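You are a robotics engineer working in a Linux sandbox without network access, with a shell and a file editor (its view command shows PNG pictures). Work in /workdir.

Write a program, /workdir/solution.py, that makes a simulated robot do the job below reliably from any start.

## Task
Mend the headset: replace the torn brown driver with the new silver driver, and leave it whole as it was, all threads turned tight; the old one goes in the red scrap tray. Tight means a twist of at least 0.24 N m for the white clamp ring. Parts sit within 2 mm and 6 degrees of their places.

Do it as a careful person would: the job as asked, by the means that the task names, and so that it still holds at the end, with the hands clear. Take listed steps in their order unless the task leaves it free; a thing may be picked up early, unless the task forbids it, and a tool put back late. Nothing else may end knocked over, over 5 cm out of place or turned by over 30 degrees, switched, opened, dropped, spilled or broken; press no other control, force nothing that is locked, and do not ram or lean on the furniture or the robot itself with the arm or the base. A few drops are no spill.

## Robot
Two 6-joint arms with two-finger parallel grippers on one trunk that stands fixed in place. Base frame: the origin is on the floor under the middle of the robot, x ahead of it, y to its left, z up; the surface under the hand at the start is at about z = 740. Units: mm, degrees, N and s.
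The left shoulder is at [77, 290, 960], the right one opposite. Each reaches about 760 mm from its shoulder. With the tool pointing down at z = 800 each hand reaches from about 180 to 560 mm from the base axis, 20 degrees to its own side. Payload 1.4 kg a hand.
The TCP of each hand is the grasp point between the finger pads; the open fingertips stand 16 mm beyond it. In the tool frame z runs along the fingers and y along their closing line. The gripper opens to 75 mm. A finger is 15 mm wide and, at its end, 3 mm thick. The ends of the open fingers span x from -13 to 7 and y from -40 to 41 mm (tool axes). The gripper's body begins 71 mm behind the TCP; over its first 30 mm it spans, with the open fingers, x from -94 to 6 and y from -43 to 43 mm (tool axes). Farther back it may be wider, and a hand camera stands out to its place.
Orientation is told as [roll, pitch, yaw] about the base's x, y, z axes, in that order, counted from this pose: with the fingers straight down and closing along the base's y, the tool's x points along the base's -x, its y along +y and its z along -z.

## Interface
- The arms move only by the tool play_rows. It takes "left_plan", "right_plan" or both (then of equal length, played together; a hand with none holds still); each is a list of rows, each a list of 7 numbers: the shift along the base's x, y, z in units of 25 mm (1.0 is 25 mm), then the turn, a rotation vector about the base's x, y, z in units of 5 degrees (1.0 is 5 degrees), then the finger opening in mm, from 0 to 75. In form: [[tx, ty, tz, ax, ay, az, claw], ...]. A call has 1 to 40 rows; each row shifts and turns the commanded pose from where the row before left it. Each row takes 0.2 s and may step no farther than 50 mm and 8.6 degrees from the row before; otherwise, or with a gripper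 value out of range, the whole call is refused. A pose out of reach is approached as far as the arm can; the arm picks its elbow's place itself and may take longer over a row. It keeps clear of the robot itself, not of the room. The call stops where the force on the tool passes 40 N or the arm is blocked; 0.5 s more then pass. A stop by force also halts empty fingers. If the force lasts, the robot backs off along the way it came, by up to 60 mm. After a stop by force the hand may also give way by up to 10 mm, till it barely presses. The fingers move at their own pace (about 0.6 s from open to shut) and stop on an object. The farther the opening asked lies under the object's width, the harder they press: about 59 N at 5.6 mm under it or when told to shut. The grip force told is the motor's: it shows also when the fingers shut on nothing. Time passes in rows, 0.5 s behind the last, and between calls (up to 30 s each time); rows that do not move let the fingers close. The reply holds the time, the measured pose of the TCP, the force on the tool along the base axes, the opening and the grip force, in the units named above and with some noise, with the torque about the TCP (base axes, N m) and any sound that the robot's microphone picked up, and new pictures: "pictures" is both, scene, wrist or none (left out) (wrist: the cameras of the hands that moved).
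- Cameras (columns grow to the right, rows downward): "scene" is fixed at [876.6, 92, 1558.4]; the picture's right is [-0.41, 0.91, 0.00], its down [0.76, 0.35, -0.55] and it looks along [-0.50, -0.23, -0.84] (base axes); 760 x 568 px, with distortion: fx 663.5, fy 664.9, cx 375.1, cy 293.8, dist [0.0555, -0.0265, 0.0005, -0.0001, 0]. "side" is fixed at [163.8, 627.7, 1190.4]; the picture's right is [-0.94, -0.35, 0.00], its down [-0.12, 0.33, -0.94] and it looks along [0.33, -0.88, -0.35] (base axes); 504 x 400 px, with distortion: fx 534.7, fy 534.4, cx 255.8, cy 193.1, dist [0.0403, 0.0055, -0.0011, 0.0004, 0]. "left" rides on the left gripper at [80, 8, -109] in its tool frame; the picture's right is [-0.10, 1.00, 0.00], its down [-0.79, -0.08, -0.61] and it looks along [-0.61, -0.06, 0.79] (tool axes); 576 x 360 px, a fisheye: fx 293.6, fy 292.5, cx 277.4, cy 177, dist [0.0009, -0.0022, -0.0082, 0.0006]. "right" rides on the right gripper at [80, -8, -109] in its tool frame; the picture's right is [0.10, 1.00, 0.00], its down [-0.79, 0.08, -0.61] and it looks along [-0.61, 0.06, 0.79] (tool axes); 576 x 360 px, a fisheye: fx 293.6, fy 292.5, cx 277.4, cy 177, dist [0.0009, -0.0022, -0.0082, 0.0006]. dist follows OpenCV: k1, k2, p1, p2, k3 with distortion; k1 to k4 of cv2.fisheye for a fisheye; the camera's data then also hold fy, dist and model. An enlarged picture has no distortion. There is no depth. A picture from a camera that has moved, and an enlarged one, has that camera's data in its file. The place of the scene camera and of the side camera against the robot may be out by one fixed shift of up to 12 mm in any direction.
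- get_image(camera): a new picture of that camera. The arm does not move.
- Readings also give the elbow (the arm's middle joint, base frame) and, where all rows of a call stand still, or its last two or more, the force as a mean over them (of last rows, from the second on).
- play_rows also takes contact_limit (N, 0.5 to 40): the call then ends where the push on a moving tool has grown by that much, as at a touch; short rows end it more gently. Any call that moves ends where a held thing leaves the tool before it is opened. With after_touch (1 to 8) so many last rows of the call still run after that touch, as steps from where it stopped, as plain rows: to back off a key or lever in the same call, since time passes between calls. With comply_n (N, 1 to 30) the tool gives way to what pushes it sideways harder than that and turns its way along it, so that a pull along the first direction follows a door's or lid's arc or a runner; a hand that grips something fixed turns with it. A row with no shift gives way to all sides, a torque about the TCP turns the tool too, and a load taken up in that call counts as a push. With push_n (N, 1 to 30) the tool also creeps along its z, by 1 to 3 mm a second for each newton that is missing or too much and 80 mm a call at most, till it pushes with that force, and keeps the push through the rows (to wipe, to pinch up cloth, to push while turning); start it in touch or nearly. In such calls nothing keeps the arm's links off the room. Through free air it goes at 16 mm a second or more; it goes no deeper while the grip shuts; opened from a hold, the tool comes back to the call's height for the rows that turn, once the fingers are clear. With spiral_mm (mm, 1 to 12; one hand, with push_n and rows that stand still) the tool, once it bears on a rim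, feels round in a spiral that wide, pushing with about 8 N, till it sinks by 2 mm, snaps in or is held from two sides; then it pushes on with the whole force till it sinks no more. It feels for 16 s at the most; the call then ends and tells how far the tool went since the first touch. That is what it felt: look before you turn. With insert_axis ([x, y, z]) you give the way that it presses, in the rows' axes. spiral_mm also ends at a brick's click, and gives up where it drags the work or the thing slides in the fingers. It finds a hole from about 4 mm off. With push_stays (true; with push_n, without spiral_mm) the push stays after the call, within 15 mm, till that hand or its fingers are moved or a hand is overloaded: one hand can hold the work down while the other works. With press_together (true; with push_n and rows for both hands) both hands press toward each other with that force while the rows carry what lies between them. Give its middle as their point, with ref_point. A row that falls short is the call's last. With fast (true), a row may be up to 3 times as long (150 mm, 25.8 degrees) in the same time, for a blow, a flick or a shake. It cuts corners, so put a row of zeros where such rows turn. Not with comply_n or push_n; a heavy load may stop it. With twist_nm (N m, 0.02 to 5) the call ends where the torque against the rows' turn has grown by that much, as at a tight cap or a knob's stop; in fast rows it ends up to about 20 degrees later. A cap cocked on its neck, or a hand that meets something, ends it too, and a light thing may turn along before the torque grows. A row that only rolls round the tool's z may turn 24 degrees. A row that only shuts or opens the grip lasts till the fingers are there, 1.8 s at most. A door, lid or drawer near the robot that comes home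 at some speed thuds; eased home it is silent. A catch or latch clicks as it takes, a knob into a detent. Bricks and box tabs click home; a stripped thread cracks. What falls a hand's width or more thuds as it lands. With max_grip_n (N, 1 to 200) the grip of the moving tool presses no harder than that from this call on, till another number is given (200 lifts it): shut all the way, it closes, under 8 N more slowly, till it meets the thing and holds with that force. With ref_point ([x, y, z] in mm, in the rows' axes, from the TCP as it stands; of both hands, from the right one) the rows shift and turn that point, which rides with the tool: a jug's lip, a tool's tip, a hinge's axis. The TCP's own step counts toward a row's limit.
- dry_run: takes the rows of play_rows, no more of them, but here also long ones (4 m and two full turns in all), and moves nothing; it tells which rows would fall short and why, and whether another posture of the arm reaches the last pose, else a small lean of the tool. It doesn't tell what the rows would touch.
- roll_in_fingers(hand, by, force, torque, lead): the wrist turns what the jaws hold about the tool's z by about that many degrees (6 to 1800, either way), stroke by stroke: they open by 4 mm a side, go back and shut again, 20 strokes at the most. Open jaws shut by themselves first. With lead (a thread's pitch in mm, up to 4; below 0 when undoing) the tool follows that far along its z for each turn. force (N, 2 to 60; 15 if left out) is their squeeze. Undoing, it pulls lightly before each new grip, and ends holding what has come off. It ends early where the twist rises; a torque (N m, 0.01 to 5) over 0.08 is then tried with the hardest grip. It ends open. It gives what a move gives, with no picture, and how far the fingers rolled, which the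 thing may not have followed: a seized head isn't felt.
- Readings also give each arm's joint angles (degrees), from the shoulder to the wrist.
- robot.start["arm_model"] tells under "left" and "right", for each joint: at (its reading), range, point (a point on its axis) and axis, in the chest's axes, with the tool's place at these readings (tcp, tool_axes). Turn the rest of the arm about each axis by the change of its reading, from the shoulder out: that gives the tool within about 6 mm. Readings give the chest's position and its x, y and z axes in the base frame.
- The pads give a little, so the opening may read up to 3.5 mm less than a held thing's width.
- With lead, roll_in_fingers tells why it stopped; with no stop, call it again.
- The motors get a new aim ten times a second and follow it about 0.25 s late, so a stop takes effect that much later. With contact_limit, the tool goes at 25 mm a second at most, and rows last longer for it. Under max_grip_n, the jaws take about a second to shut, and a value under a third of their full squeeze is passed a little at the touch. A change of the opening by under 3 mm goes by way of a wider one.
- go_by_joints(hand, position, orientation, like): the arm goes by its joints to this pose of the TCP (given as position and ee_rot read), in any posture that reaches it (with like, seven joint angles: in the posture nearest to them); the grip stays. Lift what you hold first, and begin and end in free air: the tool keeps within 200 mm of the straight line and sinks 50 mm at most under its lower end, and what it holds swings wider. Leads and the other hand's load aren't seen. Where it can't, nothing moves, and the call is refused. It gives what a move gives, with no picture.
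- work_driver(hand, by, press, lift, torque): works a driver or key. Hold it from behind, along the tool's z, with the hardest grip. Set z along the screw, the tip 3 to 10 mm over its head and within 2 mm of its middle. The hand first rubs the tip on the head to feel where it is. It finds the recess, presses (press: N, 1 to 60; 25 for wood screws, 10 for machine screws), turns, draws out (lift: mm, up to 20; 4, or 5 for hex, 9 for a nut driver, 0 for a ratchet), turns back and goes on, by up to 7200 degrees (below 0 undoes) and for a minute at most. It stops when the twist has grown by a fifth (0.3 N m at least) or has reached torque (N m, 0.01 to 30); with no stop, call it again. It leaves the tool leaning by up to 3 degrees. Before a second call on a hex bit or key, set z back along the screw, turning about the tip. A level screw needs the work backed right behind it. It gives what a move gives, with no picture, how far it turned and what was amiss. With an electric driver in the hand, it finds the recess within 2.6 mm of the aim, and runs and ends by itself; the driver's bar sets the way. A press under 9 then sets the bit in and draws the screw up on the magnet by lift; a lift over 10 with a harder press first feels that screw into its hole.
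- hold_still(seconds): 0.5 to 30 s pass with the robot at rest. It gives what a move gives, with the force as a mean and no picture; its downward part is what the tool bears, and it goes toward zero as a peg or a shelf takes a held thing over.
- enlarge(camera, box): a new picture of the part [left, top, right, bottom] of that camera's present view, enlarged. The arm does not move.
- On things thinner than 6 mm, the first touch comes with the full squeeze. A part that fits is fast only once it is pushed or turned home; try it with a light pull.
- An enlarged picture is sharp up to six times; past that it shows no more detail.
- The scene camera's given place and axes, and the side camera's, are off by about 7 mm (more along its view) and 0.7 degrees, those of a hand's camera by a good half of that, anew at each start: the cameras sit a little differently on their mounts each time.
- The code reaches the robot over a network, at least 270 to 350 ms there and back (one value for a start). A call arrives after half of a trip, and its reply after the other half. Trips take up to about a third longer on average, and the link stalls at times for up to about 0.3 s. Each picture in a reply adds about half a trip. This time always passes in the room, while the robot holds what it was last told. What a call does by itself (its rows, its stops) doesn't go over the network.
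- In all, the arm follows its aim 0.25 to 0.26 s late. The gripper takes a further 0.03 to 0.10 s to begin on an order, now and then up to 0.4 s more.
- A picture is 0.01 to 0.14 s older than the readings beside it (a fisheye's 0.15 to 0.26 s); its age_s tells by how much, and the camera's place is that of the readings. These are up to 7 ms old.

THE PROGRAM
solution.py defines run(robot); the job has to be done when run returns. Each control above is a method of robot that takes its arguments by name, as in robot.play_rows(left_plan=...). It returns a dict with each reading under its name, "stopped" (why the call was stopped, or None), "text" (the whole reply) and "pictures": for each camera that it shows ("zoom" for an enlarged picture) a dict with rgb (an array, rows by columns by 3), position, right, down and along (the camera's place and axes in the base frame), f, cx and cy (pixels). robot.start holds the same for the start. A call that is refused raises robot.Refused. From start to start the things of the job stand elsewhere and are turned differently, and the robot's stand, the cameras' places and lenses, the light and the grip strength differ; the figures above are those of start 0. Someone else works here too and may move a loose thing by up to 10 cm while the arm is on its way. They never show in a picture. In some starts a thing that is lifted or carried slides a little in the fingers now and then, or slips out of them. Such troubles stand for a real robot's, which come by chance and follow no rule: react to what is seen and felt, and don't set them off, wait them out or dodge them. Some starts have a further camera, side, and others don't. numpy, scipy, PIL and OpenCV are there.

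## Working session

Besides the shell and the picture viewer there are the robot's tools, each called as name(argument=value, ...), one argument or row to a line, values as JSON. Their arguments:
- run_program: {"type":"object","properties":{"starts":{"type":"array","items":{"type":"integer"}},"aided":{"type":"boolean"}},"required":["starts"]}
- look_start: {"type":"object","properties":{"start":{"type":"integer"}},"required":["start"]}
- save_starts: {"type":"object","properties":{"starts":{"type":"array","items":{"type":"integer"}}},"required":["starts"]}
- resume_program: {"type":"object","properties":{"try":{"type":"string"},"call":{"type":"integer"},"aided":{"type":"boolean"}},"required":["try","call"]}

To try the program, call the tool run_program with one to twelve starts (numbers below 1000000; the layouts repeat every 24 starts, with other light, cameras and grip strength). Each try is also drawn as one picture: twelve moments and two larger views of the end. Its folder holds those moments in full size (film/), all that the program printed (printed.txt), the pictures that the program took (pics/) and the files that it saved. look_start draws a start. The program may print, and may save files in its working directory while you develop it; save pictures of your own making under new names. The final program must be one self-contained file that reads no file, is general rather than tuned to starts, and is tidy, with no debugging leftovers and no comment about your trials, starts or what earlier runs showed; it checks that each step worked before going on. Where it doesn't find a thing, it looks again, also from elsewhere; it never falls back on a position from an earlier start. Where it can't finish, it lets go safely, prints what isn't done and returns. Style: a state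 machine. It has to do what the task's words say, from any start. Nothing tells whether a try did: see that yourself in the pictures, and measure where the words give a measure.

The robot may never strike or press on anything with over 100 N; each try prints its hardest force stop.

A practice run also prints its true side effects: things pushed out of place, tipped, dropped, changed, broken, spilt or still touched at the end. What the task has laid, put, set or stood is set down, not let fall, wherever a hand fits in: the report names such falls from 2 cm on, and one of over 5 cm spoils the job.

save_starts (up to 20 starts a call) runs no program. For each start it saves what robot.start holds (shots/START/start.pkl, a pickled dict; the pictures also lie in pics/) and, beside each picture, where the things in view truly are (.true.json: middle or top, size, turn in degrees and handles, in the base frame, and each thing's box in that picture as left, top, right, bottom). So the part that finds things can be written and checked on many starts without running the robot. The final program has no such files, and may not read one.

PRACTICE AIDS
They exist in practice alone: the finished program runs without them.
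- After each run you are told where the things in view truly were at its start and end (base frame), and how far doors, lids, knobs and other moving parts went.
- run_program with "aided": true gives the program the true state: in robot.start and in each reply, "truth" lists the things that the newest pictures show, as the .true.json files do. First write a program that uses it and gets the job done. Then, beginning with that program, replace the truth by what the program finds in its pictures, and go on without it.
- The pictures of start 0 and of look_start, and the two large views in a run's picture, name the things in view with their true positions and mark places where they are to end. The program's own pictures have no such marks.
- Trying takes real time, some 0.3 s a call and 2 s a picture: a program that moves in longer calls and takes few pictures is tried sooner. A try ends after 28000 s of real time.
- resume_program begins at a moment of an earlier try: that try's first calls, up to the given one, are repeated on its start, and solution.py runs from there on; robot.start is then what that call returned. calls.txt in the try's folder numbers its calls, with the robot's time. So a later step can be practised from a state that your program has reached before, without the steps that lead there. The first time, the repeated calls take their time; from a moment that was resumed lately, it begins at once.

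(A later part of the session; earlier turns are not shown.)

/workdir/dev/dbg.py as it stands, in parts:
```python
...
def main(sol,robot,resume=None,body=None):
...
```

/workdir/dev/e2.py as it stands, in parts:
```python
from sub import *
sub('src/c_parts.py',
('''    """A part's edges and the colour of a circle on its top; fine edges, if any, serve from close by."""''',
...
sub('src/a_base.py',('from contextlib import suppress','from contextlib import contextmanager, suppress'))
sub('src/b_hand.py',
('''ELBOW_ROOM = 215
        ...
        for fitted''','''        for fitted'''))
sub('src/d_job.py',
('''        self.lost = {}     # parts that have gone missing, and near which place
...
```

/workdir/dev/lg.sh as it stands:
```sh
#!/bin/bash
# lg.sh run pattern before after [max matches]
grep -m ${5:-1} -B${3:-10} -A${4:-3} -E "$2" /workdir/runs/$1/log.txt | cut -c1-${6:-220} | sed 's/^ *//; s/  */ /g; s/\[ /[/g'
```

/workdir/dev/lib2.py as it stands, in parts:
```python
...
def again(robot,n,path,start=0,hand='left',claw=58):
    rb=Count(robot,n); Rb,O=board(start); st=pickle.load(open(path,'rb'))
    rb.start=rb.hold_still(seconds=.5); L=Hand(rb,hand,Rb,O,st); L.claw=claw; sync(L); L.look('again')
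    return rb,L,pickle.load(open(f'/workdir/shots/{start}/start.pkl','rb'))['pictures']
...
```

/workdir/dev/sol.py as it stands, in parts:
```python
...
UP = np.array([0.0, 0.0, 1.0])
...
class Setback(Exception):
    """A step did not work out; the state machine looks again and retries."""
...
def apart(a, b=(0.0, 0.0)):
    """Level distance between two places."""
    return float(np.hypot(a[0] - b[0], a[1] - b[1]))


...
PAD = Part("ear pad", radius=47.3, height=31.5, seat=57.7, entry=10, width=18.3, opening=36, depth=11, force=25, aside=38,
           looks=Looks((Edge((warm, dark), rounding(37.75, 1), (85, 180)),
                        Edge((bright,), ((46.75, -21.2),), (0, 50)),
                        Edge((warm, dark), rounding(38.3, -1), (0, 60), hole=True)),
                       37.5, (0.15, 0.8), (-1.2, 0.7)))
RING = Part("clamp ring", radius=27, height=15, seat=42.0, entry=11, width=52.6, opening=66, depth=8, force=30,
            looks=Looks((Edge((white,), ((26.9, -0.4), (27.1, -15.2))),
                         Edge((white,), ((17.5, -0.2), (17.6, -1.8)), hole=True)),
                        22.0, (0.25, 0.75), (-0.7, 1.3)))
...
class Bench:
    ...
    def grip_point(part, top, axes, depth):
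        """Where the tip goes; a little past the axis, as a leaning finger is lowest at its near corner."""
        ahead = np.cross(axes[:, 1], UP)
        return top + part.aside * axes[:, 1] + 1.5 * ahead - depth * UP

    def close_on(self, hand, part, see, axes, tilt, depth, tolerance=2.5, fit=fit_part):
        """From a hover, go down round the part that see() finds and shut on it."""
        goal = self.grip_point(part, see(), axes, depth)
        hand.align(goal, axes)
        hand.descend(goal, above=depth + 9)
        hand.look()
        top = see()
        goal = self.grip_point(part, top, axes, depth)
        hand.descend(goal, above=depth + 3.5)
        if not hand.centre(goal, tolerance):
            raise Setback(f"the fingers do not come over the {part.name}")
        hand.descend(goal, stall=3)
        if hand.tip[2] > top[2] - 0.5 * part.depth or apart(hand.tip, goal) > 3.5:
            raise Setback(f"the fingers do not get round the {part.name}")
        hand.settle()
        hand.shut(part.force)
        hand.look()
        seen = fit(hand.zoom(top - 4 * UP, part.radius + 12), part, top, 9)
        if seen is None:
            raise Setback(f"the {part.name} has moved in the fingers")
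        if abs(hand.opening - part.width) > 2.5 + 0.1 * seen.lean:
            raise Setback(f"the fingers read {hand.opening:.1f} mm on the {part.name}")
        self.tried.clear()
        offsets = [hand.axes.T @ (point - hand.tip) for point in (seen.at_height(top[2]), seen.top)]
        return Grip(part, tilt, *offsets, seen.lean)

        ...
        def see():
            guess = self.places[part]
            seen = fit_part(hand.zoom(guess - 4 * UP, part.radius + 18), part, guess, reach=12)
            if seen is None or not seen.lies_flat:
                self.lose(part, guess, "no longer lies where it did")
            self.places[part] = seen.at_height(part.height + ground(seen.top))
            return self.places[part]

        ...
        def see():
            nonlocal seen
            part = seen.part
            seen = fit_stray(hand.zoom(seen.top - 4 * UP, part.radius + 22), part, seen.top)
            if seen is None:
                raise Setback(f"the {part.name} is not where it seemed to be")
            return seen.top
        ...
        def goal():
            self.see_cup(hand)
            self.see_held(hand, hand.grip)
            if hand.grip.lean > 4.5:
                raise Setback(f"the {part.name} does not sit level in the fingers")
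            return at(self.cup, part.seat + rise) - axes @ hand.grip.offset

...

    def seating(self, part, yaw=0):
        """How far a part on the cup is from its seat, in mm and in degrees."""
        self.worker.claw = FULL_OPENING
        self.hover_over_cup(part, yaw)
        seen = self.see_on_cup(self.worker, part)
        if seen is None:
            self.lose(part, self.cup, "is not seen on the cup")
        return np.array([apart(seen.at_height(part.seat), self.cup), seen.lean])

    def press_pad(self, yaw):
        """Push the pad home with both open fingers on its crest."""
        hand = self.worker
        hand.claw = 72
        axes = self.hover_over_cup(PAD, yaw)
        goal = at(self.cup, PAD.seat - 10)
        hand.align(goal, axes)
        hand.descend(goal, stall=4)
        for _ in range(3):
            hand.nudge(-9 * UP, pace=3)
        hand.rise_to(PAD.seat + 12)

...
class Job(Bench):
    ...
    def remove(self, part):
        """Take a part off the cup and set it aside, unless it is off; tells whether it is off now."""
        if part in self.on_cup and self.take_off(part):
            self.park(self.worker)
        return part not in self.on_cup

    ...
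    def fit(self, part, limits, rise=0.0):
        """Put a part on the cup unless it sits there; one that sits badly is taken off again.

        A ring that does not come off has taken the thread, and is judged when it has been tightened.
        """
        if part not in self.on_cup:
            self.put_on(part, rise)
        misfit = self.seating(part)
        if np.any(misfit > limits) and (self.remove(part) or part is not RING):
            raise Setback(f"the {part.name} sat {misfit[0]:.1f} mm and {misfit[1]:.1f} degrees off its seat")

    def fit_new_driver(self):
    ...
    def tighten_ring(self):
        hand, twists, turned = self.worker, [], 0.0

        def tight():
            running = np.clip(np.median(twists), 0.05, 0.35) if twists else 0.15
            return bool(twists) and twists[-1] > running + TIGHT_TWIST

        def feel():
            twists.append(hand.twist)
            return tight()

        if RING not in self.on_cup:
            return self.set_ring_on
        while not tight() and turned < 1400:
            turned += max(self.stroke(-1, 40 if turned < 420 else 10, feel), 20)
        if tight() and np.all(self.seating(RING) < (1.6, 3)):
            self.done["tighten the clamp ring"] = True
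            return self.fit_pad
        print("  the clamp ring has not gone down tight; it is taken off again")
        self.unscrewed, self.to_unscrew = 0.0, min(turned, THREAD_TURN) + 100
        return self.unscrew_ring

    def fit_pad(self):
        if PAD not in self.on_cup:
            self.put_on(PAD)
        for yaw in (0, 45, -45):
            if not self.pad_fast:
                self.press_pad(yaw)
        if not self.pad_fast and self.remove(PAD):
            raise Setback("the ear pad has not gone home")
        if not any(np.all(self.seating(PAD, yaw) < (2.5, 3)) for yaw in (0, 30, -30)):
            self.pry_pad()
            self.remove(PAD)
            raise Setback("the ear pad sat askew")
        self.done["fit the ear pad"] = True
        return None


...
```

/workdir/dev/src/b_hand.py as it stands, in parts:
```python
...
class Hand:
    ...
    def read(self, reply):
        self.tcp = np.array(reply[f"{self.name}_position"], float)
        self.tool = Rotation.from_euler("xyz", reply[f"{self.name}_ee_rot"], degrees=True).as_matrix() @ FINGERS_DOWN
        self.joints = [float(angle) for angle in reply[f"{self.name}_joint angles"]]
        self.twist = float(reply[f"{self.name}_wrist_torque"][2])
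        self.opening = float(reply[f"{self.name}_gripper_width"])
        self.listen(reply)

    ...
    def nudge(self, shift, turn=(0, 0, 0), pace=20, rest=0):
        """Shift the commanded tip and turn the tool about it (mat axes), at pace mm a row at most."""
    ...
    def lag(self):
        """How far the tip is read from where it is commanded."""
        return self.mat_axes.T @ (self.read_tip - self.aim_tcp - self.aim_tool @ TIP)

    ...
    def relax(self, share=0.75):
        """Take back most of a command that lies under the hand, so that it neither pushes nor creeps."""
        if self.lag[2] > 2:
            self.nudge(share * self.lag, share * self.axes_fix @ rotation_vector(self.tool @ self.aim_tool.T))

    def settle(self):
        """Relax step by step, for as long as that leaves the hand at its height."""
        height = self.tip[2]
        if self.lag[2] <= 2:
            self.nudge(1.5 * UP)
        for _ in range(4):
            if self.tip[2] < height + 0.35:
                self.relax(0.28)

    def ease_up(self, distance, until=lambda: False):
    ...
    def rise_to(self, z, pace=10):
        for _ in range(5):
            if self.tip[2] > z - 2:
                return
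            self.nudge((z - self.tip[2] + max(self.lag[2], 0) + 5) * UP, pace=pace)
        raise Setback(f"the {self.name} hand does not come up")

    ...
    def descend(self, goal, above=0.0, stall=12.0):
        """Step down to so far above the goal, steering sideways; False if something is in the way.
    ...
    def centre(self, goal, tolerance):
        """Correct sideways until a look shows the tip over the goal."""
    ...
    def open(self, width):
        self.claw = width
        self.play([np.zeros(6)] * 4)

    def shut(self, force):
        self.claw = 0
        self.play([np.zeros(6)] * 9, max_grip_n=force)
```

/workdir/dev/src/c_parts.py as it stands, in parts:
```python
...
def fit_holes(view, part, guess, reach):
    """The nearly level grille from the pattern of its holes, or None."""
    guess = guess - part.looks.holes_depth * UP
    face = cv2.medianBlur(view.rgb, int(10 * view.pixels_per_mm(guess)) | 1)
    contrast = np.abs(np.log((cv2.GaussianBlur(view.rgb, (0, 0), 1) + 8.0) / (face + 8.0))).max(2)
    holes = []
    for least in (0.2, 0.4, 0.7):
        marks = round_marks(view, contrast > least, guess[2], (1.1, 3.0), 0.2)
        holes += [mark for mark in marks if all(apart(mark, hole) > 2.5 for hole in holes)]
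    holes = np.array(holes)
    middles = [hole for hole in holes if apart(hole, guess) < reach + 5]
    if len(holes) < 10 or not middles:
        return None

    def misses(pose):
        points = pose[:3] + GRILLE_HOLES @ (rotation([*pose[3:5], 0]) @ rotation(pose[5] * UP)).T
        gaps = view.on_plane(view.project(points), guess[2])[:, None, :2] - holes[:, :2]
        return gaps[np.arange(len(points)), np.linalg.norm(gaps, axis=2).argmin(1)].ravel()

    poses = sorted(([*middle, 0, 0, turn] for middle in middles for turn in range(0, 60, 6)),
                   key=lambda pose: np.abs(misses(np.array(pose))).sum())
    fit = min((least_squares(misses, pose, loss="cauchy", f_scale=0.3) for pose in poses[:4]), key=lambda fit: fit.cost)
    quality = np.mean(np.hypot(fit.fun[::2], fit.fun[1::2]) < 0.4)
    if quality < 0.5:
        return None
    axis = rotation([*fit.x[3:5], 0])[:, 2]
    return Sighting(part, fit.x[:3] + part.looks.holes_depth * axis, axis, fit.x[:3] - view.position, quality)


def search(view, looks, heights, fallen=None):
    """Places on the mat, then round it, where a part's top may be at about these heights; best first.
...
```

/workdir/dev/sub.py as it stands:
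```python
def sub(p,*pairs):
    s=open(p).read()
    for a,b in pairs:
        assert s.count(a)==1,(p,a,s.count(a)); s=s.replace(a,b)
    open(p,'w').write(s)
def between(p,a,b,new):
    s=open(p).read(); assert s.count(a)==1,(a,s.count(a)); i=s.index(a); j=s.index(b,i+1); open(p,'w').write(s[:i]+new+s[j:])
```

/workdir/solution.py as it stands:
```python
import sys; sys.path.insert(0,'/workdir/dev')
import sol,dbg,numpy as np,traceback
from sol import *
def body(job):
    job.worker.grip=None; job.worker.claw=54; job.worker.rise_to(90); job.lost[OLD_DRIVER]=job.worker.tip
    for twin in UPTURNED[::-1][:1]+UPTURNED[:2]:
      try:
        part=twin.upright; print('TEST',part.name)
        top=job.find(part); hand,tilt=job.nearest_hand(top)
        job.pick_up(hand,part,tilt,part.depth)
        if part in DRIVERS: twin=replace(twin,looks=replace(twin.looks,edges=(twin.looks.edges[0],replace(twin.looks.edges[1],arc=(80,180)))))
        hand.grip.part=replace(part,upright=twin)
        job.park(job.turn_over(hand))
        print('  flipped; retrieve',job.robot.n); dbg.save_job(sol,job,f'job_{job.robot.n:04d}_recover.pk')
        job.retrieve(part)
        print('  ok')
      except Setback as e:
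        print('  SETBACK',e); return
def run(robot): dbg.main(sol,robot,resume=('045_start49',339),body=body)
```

```bash
cd /workdir/dev; ./lg.sh 045_start60 'setback: the fingers read' 14 1 2 200; ./lg.sh 045_start65 'setback: the fingers read' 10 1 2 200;  ./lg.sh 045_start54 'too deep' 8 0 3 200; ./lg.sh 045_start54 'sat 1.8' 22 0 3 200
```

```text
take grille off
== take_grille_off at call 367, t=584.3, real 03:18:05
[371] look l tip=[65. 33.8 63.5] rpy=[0.3 -14.6 -17.2] jump=[0.8 3.7 -0.2] n=[278] w=57.9
cup [62.5 31.8 0.1]
fit grille: guess=[62.5 31.8 40.9] top=[62.2 30.7 40.1] at_h=[61.5 31. 40.9] lean=0.2 q=1.00
[378] descend () {'above': 12.6} ok=True steps=2 tip-goal=[-0.9 -0.3 12.7]
[379] look l tip=[62.8 29.9 48.4] rpy=[0.2 -14.1 -18.1] jump=[-0.1 -0.1 -0.6] n=[290] w=57.9
cup [62.5 31.7 -0. ]
fit grille: guess=[62.5 31.7 40.9] top=[62.2 30.6 40. ] at_h=[61.4 31. 40.9] lean=0.1 q=1.00
[382] descend () {'above': 7.1} ok=True steps=2 tip-goal=[0.4 -0.9 7.4]
[388] descend () {'stall': 3} ok=True steps=6 tip-goal=[-1. -0.5 -3.1]
[391] shut 15 w=46.3 moved=[-0.3 1.1 -0.9] lag=[-0.8 1.1 -1.1]
[392] look l tip=[60.9 31.3 29.7] rpy=[0.5 -14.3 -18.4] jump=[-0.5 0.1 0.1] n=[257] w=46.3
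fit grille: guess=[62.2 30.6 39.9] top=[61.5 30.2 40. ] at_h=[61.6 30.1 39.9] lean=0.2 q=1.00
setback: the fingers read 46.3 mm on the grille
recover
fit grille: guess=[61.5 30.2 40.9] top=[61.1 30.5 40. ] at_h=[60.4 30.9 40.9] lean=0.3 q=1.00
[274] descend () {'above': 12.6} ok=True steps=2 tip-goal=[1.9 -1.6 13.9]
[275] look l tip=[63.2 28. 49.1] rpy=[-0.3 -12.4 -28.2] jump=[-0.8 -0.3 -0.3] n=[252] w=57.7
cup [61.4 30.1 0.2]
fit grille: guess=[61.4 30.1 40.9] top=[60.9 30.5 40.2] at_h=[60.3 30.9 40.9] lean=0.2 q=1.00
[278] descend () {'above': 7.1} ok=True steps=2 tip-goal=[-0.2 -0.8 7. ]
[282] descend () {'stall': 3} ok=True steps=4 tip-goal=[0.5 -0.3 -0.7]
[284] shut 15 w=46.3 moved=[1.2 1.9 -0.6] lag=[0.9 1.3 1.2]
[285] look l tip=[61.7 30.5 31.9] rpy=[-0.2 -12.5 -28.4] jump=[-0.8 -1.4 -0.2] n=[219] w=46.3
fit grille: guess=[61.1 30.4 39.9] top=[61. 30.7 40.1] at_h=[61.2 30.6 39.9] lean=0.2 q=1.00
setback: the fingers read 46.3 mm on the grille
recover
[565] descend () {'above': 12.8} ok=True steps=3 tip-goal=[0.3 -0.5 13.5]
[566] look l tip=[6.2 -165.4 25.3] rpy=[0.2 -12.7 -37.9] jump=[-0.9 -1.4 0.2] n=[238] w=54.9
fit new driver: guess=[5.9 -162.9 16. ] top=[6. -163.3 15.8] at_h=[5.9 -163.1 16. ] lean=0.1 q=0.96
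[569] descend () {'above': 7.3} ok=True steps=2 tip-goal=[0.1 -0.7 7.3]
[573] descend () {'stall': 3} ok=True steps=4 tip-goal=[-0.2 0.3 0.6]
[577] shut 12 w=39.0 moved=[-0.5 0.9 -0.7] lag=[-2.2 0. -1.4]
[578] look l tip=[5. -162.3 8.1] rpy=[0.2 -12.6 -37.8] jump=[0.5 0.5 -0.4] n=[231] w=39.0
fit new driver: guess=[5.9 -163.1 16. ] top=[6.5 -163.6 15.4] at_h=[6. -163.1 16. ] lean=0.8 q=1.00
setback: the fingers sit too deep or too high on the driver
--
[592] descend () {'above': 12.8} ok=True steps=3 tip-goal=[1. -0.3 14. ]
[593] look l tip=[7.8 -164.8 26.3] rpy=[0.1 -11.4 -38. ] jump=[-0.6 -0.9 -0. ] n=[244] w=54.2
fit new driver: guess=[6.3 -162.6 16. ] top=[6.3 -163. 15.6] at_h=[6. -162.8 16. ] lean=0.3 q=0.92
[596] descend () {'above': 7.3} ok=True steps=2 tip-goal=[1.4 -1.8 7.6]
[599] descend () {'stall': 3} ok=True steps=3 tip-goal=[0. -0.3 0.6]
[602] shut 12 w=39.1 moved=[-1.2 0.4 -2.6] lag=[-0.9 -0.7 -0.8]
[603] look l tip=[5.6 -163.2 8.3] rpy=[0.1 -11.9 -38. ] jump=[0.1 0.4 -0.3] n=[240] w=39.1
fit new driver: guess=[6. -162.8 16. ] top=[6.4 -163.9 15.1] at_h=[5.6 -163.2 16. ] lean=0.2 q=1.00
setback: the fingers sit too deep or too high on the driver
--
[616] descend () {'above': 12.8} ok=True steps=3 tip-goal=[-2.4 1.4 12.1]
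[617] look l tip=[4.7 -162.8 24.3] rpy=[0. -10.9 -38. ] jump=[-0. -0.2 -0. ] n=[257] w=54.1
fit new driver: guess=[5.9 -163. 16. ] top=[5.9 -163.3 15.6] at_h=[5.6 -163.1 16. ] lean=0.2 q=0.96
[620] descend () {'above': 7.3} ok=True steps=2 tip-goal=[-0.1 0.2 7.6]
[624] descend () {'stall': 3} ok=True steps=4 tip-goal=[0. -0.3 -0.7]
[626] shut 12 w=38.8 moved=[-0.8 1.6 -2.4] lag=[-1.2 -1.3 -0.8]
[627] look l tip=[5.5 -163.5 7.3] rpy=[0.1 -11.4 -38. ] jump=[0.1 0.2 -0.7] n=[229] w=38.8
fit new driver: guess=[5.6 -163.1 16. ] top=[6.2 -164.1 15.1] at_h=[5.4 -163.4 16. ] lean=0.2 q=0.99
setback: the fingers sit too deep or too high on the driver
fit new driver: guess=[60.5 30.8 40.9] top=[60.2 30.9 41.2] at_h=[60.4 30.8 40.9] lean=1.5 q=0.99
[727] look l tip=[63.7 29.9 62.7] rpy=[-0.3 -12.8 -13.2] jump=[0.8 2. -0.3] n=[352] w=74.9
cup [61.2 30.4 2.3]
fit new driver: guess=[61.2 30.4 39.7] top=[61. 30.2 40.9] at_h=[62. 29.9 39.7] lean=0.2 q=1.00
[731] look l tip=[64.1 28.7 63.1] rpy=[-0.1 -13. -13.4] jump=[-0.3 -0.2 0.1] n=[355] w=45.0
cup [60.5 30.5 0.2]
fit new driver: guess=[60.5 30.5 39.7] top=[60.2 30.3 39. ] at_h=[59.7 30.5 39.7] lean=0.1 q=1.00
[737] descend () {'above': 12.8} ok=True steps=3 tip-goal=[0.1 0.4 11.7]
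[738] look l tip=[61.8 29.5 46.1] rpy=[-0. -12.1 -13.4] jump=[-0.1 -0.7 -0.1] n=[329] w=45.0
cup [60.4 30.5 0.1]
fit new driver: guess=[60.4 30.5 39.7] top=[60.3 30.3 38.7] at_h=[59.4 30.6 39.7] lean=0.1 q=1.00
[740] descend () {'above': 7.3} ok=True steps=1 tip-goal=[1. -0.4 8.7]
[747] descend () {'stall': 3} ok=True steps=7 tip-goal=[-0. 0.1 0.5]
[752] shut 12 w=38.7 moved=[0.2 0.1 0.1] lag=[1.4 -0.8 2.1]
[753] look l tip=[62. 29.6 35.7] rpy=[0. -12.3 -13.4] jump=[-0.2 0.4 0. ] n=[314] w=38.7
fit new driver: guess=[60.3 30.3 38.7] top=[61.1 29.8 37.9] at_h=[60.3 30.1 38.7] lean=0.1 q=1.00
[761] look l tip=[57.9 30.5 39.3] rpy=[0.1 -11.3 -13.4] jump=[-0. 0.6 -0.8] n=[346] w=38.7
cup [60.8 30.3 -0.2]
[766] look l tip=[19.6 265.2 37.4] rpy=[-0.3 -12.6 19.2] jump=[3.8 -2.9 0.3] n=[216] w=38.7
[770] descend () {'above': 9} ok=True steps=2 tip-goal=[-0. 0.5 10.5]
[771] look l tip=[13.9 268.9 23.5] rpy=[-0.2 -12.2 19.3] jump=[0.3 -0.1 0. ] n=[219] w=38.7
[777] descend () {'stall': 4} ok=True steps=6 tip-goal=[0.2 0.2 0.3]
setback: the new driver sat 1.8 mm and 0.2 degrees off its seat
```

```bash
cd /workdir/dev; python3 - <<'E'
from sub import *
sub('src/c_parts.py',("guess[2], (1.1, 3.0), 0.2)","guess[2], (1.1, 3.0), 0.3)"))
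E
ls ../runs/045_start54 | grep -v '^v0\|^job_' ; grep -n -A14 '^ *566' ../runs/045_start54/calls.txt | cut -c1-200; python3 - <<'E'
import re,glob,numpy as np
np.set_printoptions(precision=1,suppress=True,linewidth=200)
# depth error at each grip: (tip after shut) - goal
for d in sorted(glob.glob('/workdir/runs/04[35]_*')):
    L=open(d+'/log.txt').read().split('\n'); out=[]
    for i,l in enumerate(L):
        m=re.search(r"descend \(\) \{'stall': 3\}.*tip-goal=\[(.*)\]",l)
        if m and 'shut' in L[i+1]:
            e=float(m.group(1).split()[2]); 
            mv=float(re.search(r'moved=\[(.*?)\]',L[i+1]).group(1).split()[2]); lag=float(re.search(r'lag=\[(.*?)\]',L[i+1]).group(1).split()[2])
            j=i+2
            while 'look' not in L[j] or 'relook' in L[j]: j+=1
            tip=float(re.search(r'tip=\[(.*?)\]',L[j]).group(1).split()[2])
            f=re.search(r'fit.*? ([a-z ]+): guess=\[(.*?)\]',L[j+1])
            if f:
                nm=f.group(1).split()[-1]; top=float(f.group(2).split()[2]); out.append(f"{L[j].split()[2]}{nm[0]}{top-tip:.1f}/{lag:.0f}")
    print(d[-11:],' '.join(out))
E
```

```text
calls.txt
film
film.png
log.txt
pics
printed.txt
solution.py
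v1001w.pkl
v1002z.pkl
v1003z.pkl
v1004z.pkl
v1006w.pkl
v1007z.pkl
v1008z.pkl
v1009z.pkl
v1011w.pkl
v1012z.pkl
v1013z.pkl
v1014z.pkl
v1015z.pkl
v1017w.pkl
v1018z.pkl
v1019z.pkl
v1020z.pkl
v1022w.pkl
v1024w.pkl
v1027w.pkl
v1028z.pkl
v1029z.pkl
v1030z.pkl
v1031z.pkl
v1033w.pkl
v1034z.pkl
v1035z.pkl
v1036z.pkl
v1037z.pkl
v1039w.pkl
v1040z.pkl
v1041z.pkl
v1042z.pkl
v1043z.pkl
v1045w.pkl
v1046z.pkl
v1047z.pkl
v1048z.pkl
v1049z.pkl
v1051w.pkl
v1052z.pkl
v1053z.pkl
v1054z.pkl
v1055z.pkl
v1057w.pkl
v1059w.pkl
v1060z.pkl
v1061z.pkl
v1062z.pkl
v1063z.pkl
v1065w.pkl
v1066z.pkl
v1067z.pkl
v1068z.pkl
v1070w.pkl
v1071z.pkl
v1072z.pkl
v1073z.pkl
v1074z.pkl
v1076w.pkl
v1077z.pkl
v1078z.pkl
v1079z.pkl
v1081w.pkl
v1083w.pkl
v1086w.pkl
v1087z.pkl
v1088z.pkl
v1089z.pkl
v1090z.pkl
v1092w.pkl
v1093z.pkl
v1094z.pkl
v1095z.pkl
v1096z.pkl
v1098w.pkl
v1099z.pkl
v1100z.pkl
v1101z.pkl
v1102z.pkl
v1104w.pkl
v1105z.pkl
v1106z.pkl
v1107z.pkl
v1108z.pkl
v1110w.pkl
v1111z.pkl
v1112z.pkl
v1113z.pkl
v1114z.pkl
v1116w.pkl
v1118w.pkl
v1119z.pkl
v1120z.pkl
v1121z.pkl
v1122z.pkl
v1124w.pkl
v1125z.pkl
v1126z.pkl
v1127z.pkl
v1129w.pkl
v1130z.pkl
v1131z.pkl
v1132z.pkl
v1133z.pkl
v1135w.pkl
v1136z.pkl
v1137z.pkl
v1138z.pkl
v1140w.pkl
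v1142w.pkl
v1145w.pkl
v1146z.pkl
v1147z.pkl
v1148z.pkl
v1149z.pkl
v1151w.pkl
v1152z.pkl
v1153z.pkl
v1154z.pkl
v1155z.pkl
v1157w.pkl
v1158z.pkl
v1159z.pkl
v1160z.pkl
v1162w.pkl
v1163z.pkl
v1164z.pkl
v1165z.pkl
v1166z.pkl
v1168w.pkl
v1169z.pkl
v1170z.pkl
v1171z.pkl
v1172z.pkl
v1174w.pkl
v1176w.pkl
v1177z.pkl
v1178z.pkl
v1179z.pkl
v1180z.pkl
v1182w.pkl
v1183z.pkl
v1184z.pkl
v1185z.pkl
v1187w.pkl
v1188z.pkl
v1189z.pkl
v1190z.pkl
v1191z.pkl
v1193w.pkl
v1194z.pkl
v1195z.pkl
v1196z.pkl
v1198w.pkl
v1200w.pkl
v1203w.pkl
v1204z.pkl
v1205z.pkl
v1206z.pkl
v1207z.pkl
v1209w.pkl
v1210z.pkl
v1211z.pkl
v1212z.pkl
v1213z.pkl
v1215w.pkl
v1216z.pkl
v1217z.pkl
v1218z.pkl
v1219z.pkl
v1221w.pkl
v1222z.pkl
v1223z.pkl
v1224z.pkl
v1225z.pkl
v1227w.pkl
v1228z.pkl
v1229z.pkl
v1230z.pkl
v1231z.pkl
v1233w.pkl
v1235w.pkl
v1236z.pkl
v1237z.pkl
v1238z.pkl
v1239z.pkl
v1241w.pkl
v1242z.pkl
v1243z.pkl
v1244z.pkl
v1246w.pkl
v1247z.pkl
v1248z.pkl
v1249z.pkl
v1250z.pkl
v1252w.pkl
v1253z.pkl
v1254z.pkl
v1255z.pkl
v1257w.pkl
v1259w.pkl
v1262w.pkl
v1263z.pkl
v1264z.pkl
v1265z.pkl
v1266z.pkl
v1268w.pkl
v1269z.pkl
v1270z.pkl
v1271z.pkl
v1272z.pkl
v1274w.pkl
v1275z.pkl
v1276z.pkl
v1277z.pkl
v1278z.pkl
v1281w.pkl
v1282z.pkl
v1283z.pkl
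v1284z.pkl
v1285z.pkl
v1287w.pkl
v1288z.pkl
v1289z.pkl
v1290z.pkl
v1291z.pkl
v1293w.pkl
v1295w.pkl
v1296z.pkl
v1297z.pkl
v1298z.pkl
v1299z.pkl
v1301w.pkl
v1302z.pkl
v1303z.pkl
v1304z.pkl
v1305z.pkl
v1307w.pkl
v1308z.pkl
v1309z.pkl
v1310z.pkl
v1311z.pkl
v1313w.pkl
v1314z.pkl
v1315z.pkl
v1316z.pkl
v1318w.pkl
v1320w.pkl
v1323w.pkl
v1324z.pkl
v1325z.pkl
v1326z.pkl
v1327z.pkl
v1329w.pkl
v1330z.pkl
v1331z.pkl
v1332z.pkl
v1333z.pkl
v1335w.pkl
v1336z.pkl
v1337z.pkl
v1338z.pkl
v1340w.pkl
v1341z.pkl
v1342z.pkl
v1343z.pkl
v1344z.pkl
v1346w.pkl
v1347z.pkl
v1348z.pkl
v1349z.pkl
v1350z.pkl
v1352w.pkl
v1354w.pkl
v1355z.pkl
v1356z.pkl
v1357z.pkl
v1358z.pkl
v1360w.pkl
v1361z.pkl
v1362z.pkl
v1364w.pkl
v1365z.pkl
v1366z.pkl
v1367z.pkl
v1368z.pkl
v1370w.pkl
v1371z.pkl
v1372z.pkl
v1373z.pkl
v1375w.pkl
v1377w.pkl
v1380w.pkl
v1381z.pkl
v1382z.pkl
v1383z.pkl
v1384z.pkl
v1386w.pkl
v1387z.pkl
v1388z.pkl
v1389z.pkl
v1390z.pkl
v1392w.pkl
v1393z.pkl
v1394z.pkl
v1395z.pkl
v1398w.pkl
v1399z.pkl
v1400z.pkl
v1401z.pkl
v1402z.pkl
v1404w.pkl
v1405z.pkl
v1406z.pkl
v1407z.pkl
v1408z.pkl
v1410w.pkl
v1412w.pkl
v1413z.pkl
v1414z.pkl
v1415z.pkl
v1416z.pkl
v1418w.pkl
v1419z.pkl
v1420z.pkl
v1421z.pkl
v1423w.pkl
v1424z.pkl
v1425z.pkl
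v1426z.pkl
v1427z.pkl
v1429w.pkl
v1430z.pkl
v1431z.pkl
v1432z.pkl
v1434w.pkl
v1436w.pkl
v1439w.pkl
v1440z.pkl
v1441z.pkl
v1442z.pkl
v1443z.pkl
v1445w.pkl
v1446z.pkl
v1447z.pkl
v1448z.pkl
v1449z.pkl
v1451w.pkl
v1452z.pkl
v1453z.pkl
v1454z.pkl
v1455z.pkl
v1457w.pkl
v1458z.pkl
v1459z.pkl
v1460z.pkl
v1461z.pkl
v1463w.pkl
v1464z.pkl
v1465z.pkl
v1466z.pkl
v1467z.pkl
v1469w.pkl
v1471w.pkl
v1472z.pkl
v1473z.pkl
v1474z.pkl
v1475z.pkl
v1477w.pkl
v1478z.pkl
v1479z.pkl
v1480z.pkl
v1482w.pkl
v1483z.pkl
v1484z.pkl
v1485z.pkl
v1486z.pkl
v1488w.pkl
v1489z.pkl
v1490z.pkl
v1491z.pkl
v1493w.pkl
v1495w.pkl
v1498w.pkl
v1499z.pkl
v1500z.pkl
v1501z.pkl
v1502z.pkl
v1504w.pkl
v1505z.pkl
v1506z.pkl
v1507z.pkl
v1508z.pkl
566:566 896.1 s play_rows
567-567 897.1 s enlarge
568-568 898.4 s play_rows
569-569 899.5 s play_rows
570-570 900.6 s play_rows
571-571 901.7 s play_rows
572-572 902.8 s play_rows
573-573 903.9 s play_rows
574-574 905.0 s play_rows
575-575 906.0 s play_rows
576-576 907.3 s play_rows
577-577 910.9 s play_rows
578-578 912.0 s play_rows
579-579 912.8 s enlarge
580-580 915.0 s play_rows
043_start26 lp10.6/2 lr9.0/1 lg4.8/1 ld3.5/2
043_start29 lp11.4/2 lr9.7/2 lg4.1/1 ld3.3/2 rd6.0/5 ld12.7/-2 ld5.3/1 lg3.9/1 lr8.8/-0 lp11.8/1
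043_start31 lp12.4/2 lr8.7/2 lr10.3/-0 lr8.3/2 lr8.4/1 lr9.7/2 lg3.8/1 ld3.0/2 rd6.3/2 ld4.8/4 lg3.4/2
043_start32 lp11.8/2
043_start35 lp12.0/1 lr8.7/1 lg4.6/1 ld3.3/2 rd8.2/1 rd7.1/1 ld6.8/0 ld5.2/1 lg3.6/2 lr8.6/-2 lp11.1/1
043_start37 lp12.3/2 lr11.7/-0 lg5.5/1 ld3.5/2 rd8.2/2 rd13.1/-2 ld5.2/1 lg4.1/4 lr9.6/1 lp12.2/1 lp13.6/2
043_start38 lp13.7/1 lr7.7/2 lg3.4/2 ld2.7/2 rd7.1/1 rd7.0/2 ld2.8/2 lg2.8/2 lr8.5/0 lp11.8/-2
043_start40 lp12.1/2 lr8.4/3 lr9.1/3 lg4.8/3 ld2.7/3 rd3.1/2 rd11.1/-0 ld4.2/3 lg3.1/3 lr10.4/6 lr9.3/3 lr8.7/2 lr8.0/3 lr9.9/2
043_start43 lp11.5/1 lr12.0/0 lr10.3/1 lr12.2/-0 lr9.9/1 lr10.1/1
043_start44 lp13.0/1 lr6.8/3 lg3.0/3 ld3.3/2 rd6.2/2 rd7.3/1 ld7.6/-3 ld11.8/-2 ld7.4/-8 ld4.8/-5 ld4.8/2
043_start46 lp12.4/2 lr11.1/-1 lg3.9/2 ld2.2/3 rd5.5/3 rd8.3/-2 ld7.7/1 ld5.3/2 lg2.3/2 lr7.4/2 lp11.9/-2
043_start47 lp10.9/2 lr8.6/2 lg4.4/2 ld3.1/4 rd9.1/2
045_start49 lp10.8/2 lr9.0/1 lg4.8/2 ld3.4/2
045_start50 lp12.0/1 lr8.9/1 lg4.7/2 lg6.6/1
045_start54 lp14.3/1 lp11.7/1 lr9.9/1 lg6.4/1 ld2.2/3 rd7.3/2 rd7.2/1 rd7.7/4 ld7.9/-1 ld7.7/-1 ld8.7/-1 ld5.7/-1 ld5.4/2 ld3.0/2 ld5.0/1 ld3.9/2 lg3.3/2
045_start56 lp11.2/1 lp11.2/2 lr8.9/2 lg5.1/1 ld3.1/3 rd9.4/2 ld5.6/4 rd11.0/2 ld4.4/2 lg2.4/3 lr8.2/2 lp10.5/3
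045_start58 lp11.8/1 lr7.4/2
045_start59 lp11.1/1 lp10.8/2 lr8.7/4 lg4.7/3 ld3.3/3
045_start60 lp11.1/2 lr14.6/-2 lr13.7/-0 lg10.2/-1 lg4.7/1 lg7.6/2 ld3.2/2 rd8.0/1 rd8.2/-0 ld3.0/2 lg3.4/3 lr8.1/2 lr11.0/2 lr10.1/0 lp10.8/2
045_start61 lp13.1/2 lp11.3/3 lp10.9/2 lr8.2/2 lg4.8/1 lg8.3/1 lg6.1/2
045_start63 lp14.5/0 lr8.2/1 lg4.5/2 ld3.6/2
045_start65 lp15.0/1 lr13.0/0 lg8.0/1 lg5.7/2
045_start66 lp13.5/-1 lp15.1/2 lr10.2/1 lg5.2/3 ld3.0/2 rd6.0/2 rd6.7/2 rd7.0/1 rd7.8/1 ld4.7/-0 lg3.2/3 lr7.6/2 lp11.9/2
045_start69 lp14.1/-0 lr10.3/-1 lg4.8/1 ld3.4/2 rd6.6/2 rd2.2/3 ld4.2/-1 ld3.5/2 lg3.7/2 lr7.7/2 lr9.2/1 lp10.8/1
```

```bash
cd /workdir/dev; cp -r src src_051; python3 - <<'E'
from sub import *
sub('src/b_hand.py',('''        """Relax step by step, for as long as that leaves the hand at its height."""
        height = self.tip[2]
        if self.lag[2] <= 2:
            self.nudge(1.5 * UP)
        for _ in range(4):
            if self.tip[2] < height + 0.35:
                self.relax(0.28)
''','''        """Take back the command step by step, until the hand neither presses down nor sinks on."""
        height = self.tip[2]
        for _ in range(3 if self.lag[2] <= 2 else 0):
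            height = self.tip[2]
            self.nudge(1.5 * UP)
            if self.tip[2] > height - 0.4:
                break
        for _ in range(4):
            if self.tip[2] < height + 0.35:
                self.relax(0.28)
'''))
sub('src/d_job.py',('''        goal = self.grip_point(part, top, axes, depth)
        hand.descend(goal, above=depth + 3.5)
        if not hand.centre(goal, tolerance):
            raise Setback(f"the fingers do not come over the {part.name}")
        hand.descend(goal, stall=3)
        if hand.tip[2] > top[2] - 0.5 * part.depth or apart(hand.tip, goal) > 3.5:
            raise Setback(f"the fingers do not get round the {part.name}")
        hand.settle()
        hand.shut(part.force)
''','''        goal = self.grip_point(part, top, axes, depth)
        for short in (0, 1.5, 2.5):
            hand.descend(goal, above=depth + 3.5)
            if not hand.centre(goal, tolerance):
                raise Setback(f"the fingers do not come over the {part.name}")
            hand.descend(goal + short * UP, stall=3)
            hand.settle()
            if hand.tip[2] > goal[2] - max(2.2, 0.7 * depth):
                break
            hand.rise_to(top[2] + 9, pace=6)
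        if hand.tip[2] > top[2] - 0.45 * part.depth or apart(hand.tip, goal) > 4:
            raise Setback(f"the fingers do not get round the {part.name}")
        hand.shut(part.force)
'''),
('''        """From a hover, go down round the part that see() finds and shut on it."""
''','''        """From a hover, go down round the part that see() finds and shut on it.

        A hand that sinks too deep comes up again, and stops short the next time.
        """
'''),
('''    def press_pad(self, yaw):''','''    def sits(self, part, limits):
        """Whether a part's seating is within these limits; before work is undone, it is looked at again."""
        return any(np.all(self.seating(part, yaw) < limits) for yaw in (0, 30, -30))

    def press_pad(self, yaw):'''),
('''        misfit = self.seating(part)
        if np.any(misfit > limits) and (self.remove(part) or part is not RING):
            raise Setback(f"the {part.name} sat {misfit[0]:.1f} mm and {misfit[1]:.1f} degrees off its seat")
''','''        if not self.sits(part, limits) and (self.remove(part) or part is not RING):
            raise Setback(f"the {part.name} did not sit in its place")
'''),
('''np.all(self.seating(RING) < (1.6, 3))''','''self.sits(RING, (1.6, 3))'''),
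('''any(np.all(self.seating(PAD, yaw) < (2.5, 3)) for yaw in (0, 30, -30))''','''self.sits(PAD, (2.5, 3))'''),
('''def seating(self, part, yaw=0):''','''def seating(self, part, yaw):'''))
E
python3 build.py; python3 -c "import sol"; awk 'length>120' sol.py | wc -l; awk 'length>128' sol.py | cut -c1-60; grep -h "real\|^Give\|^The head\|^Not done" ../runs/045_start69/log.txt | tail -4
```

```text
10
        cover = cv2.blur(evidence(points), tuple(int(side / 
        return all(self.kinematics.reaches(tip - tool @ TIP 
    == set_ring_on at call 676, t=None, real 03:30:21
    == tighten_ring at call 755, t=None, real 03:34:01
    == fit_pad at call 908, t=None, real 03:41:20
The headset is mended.
```

```bash
cd /workdir/dev; cat > wrap.py <<'E'
import sys; sys.path.insert(0,'/workdir/dev')
import sol,dbg
def run(robot): dbg.main(sol,robot)
E
cp wrap.py ../solution.py; cp -r src src_052; df -h /workdir | tail -1
```

```text
/dev/vda        252G  7.5G   74G  10% /
```

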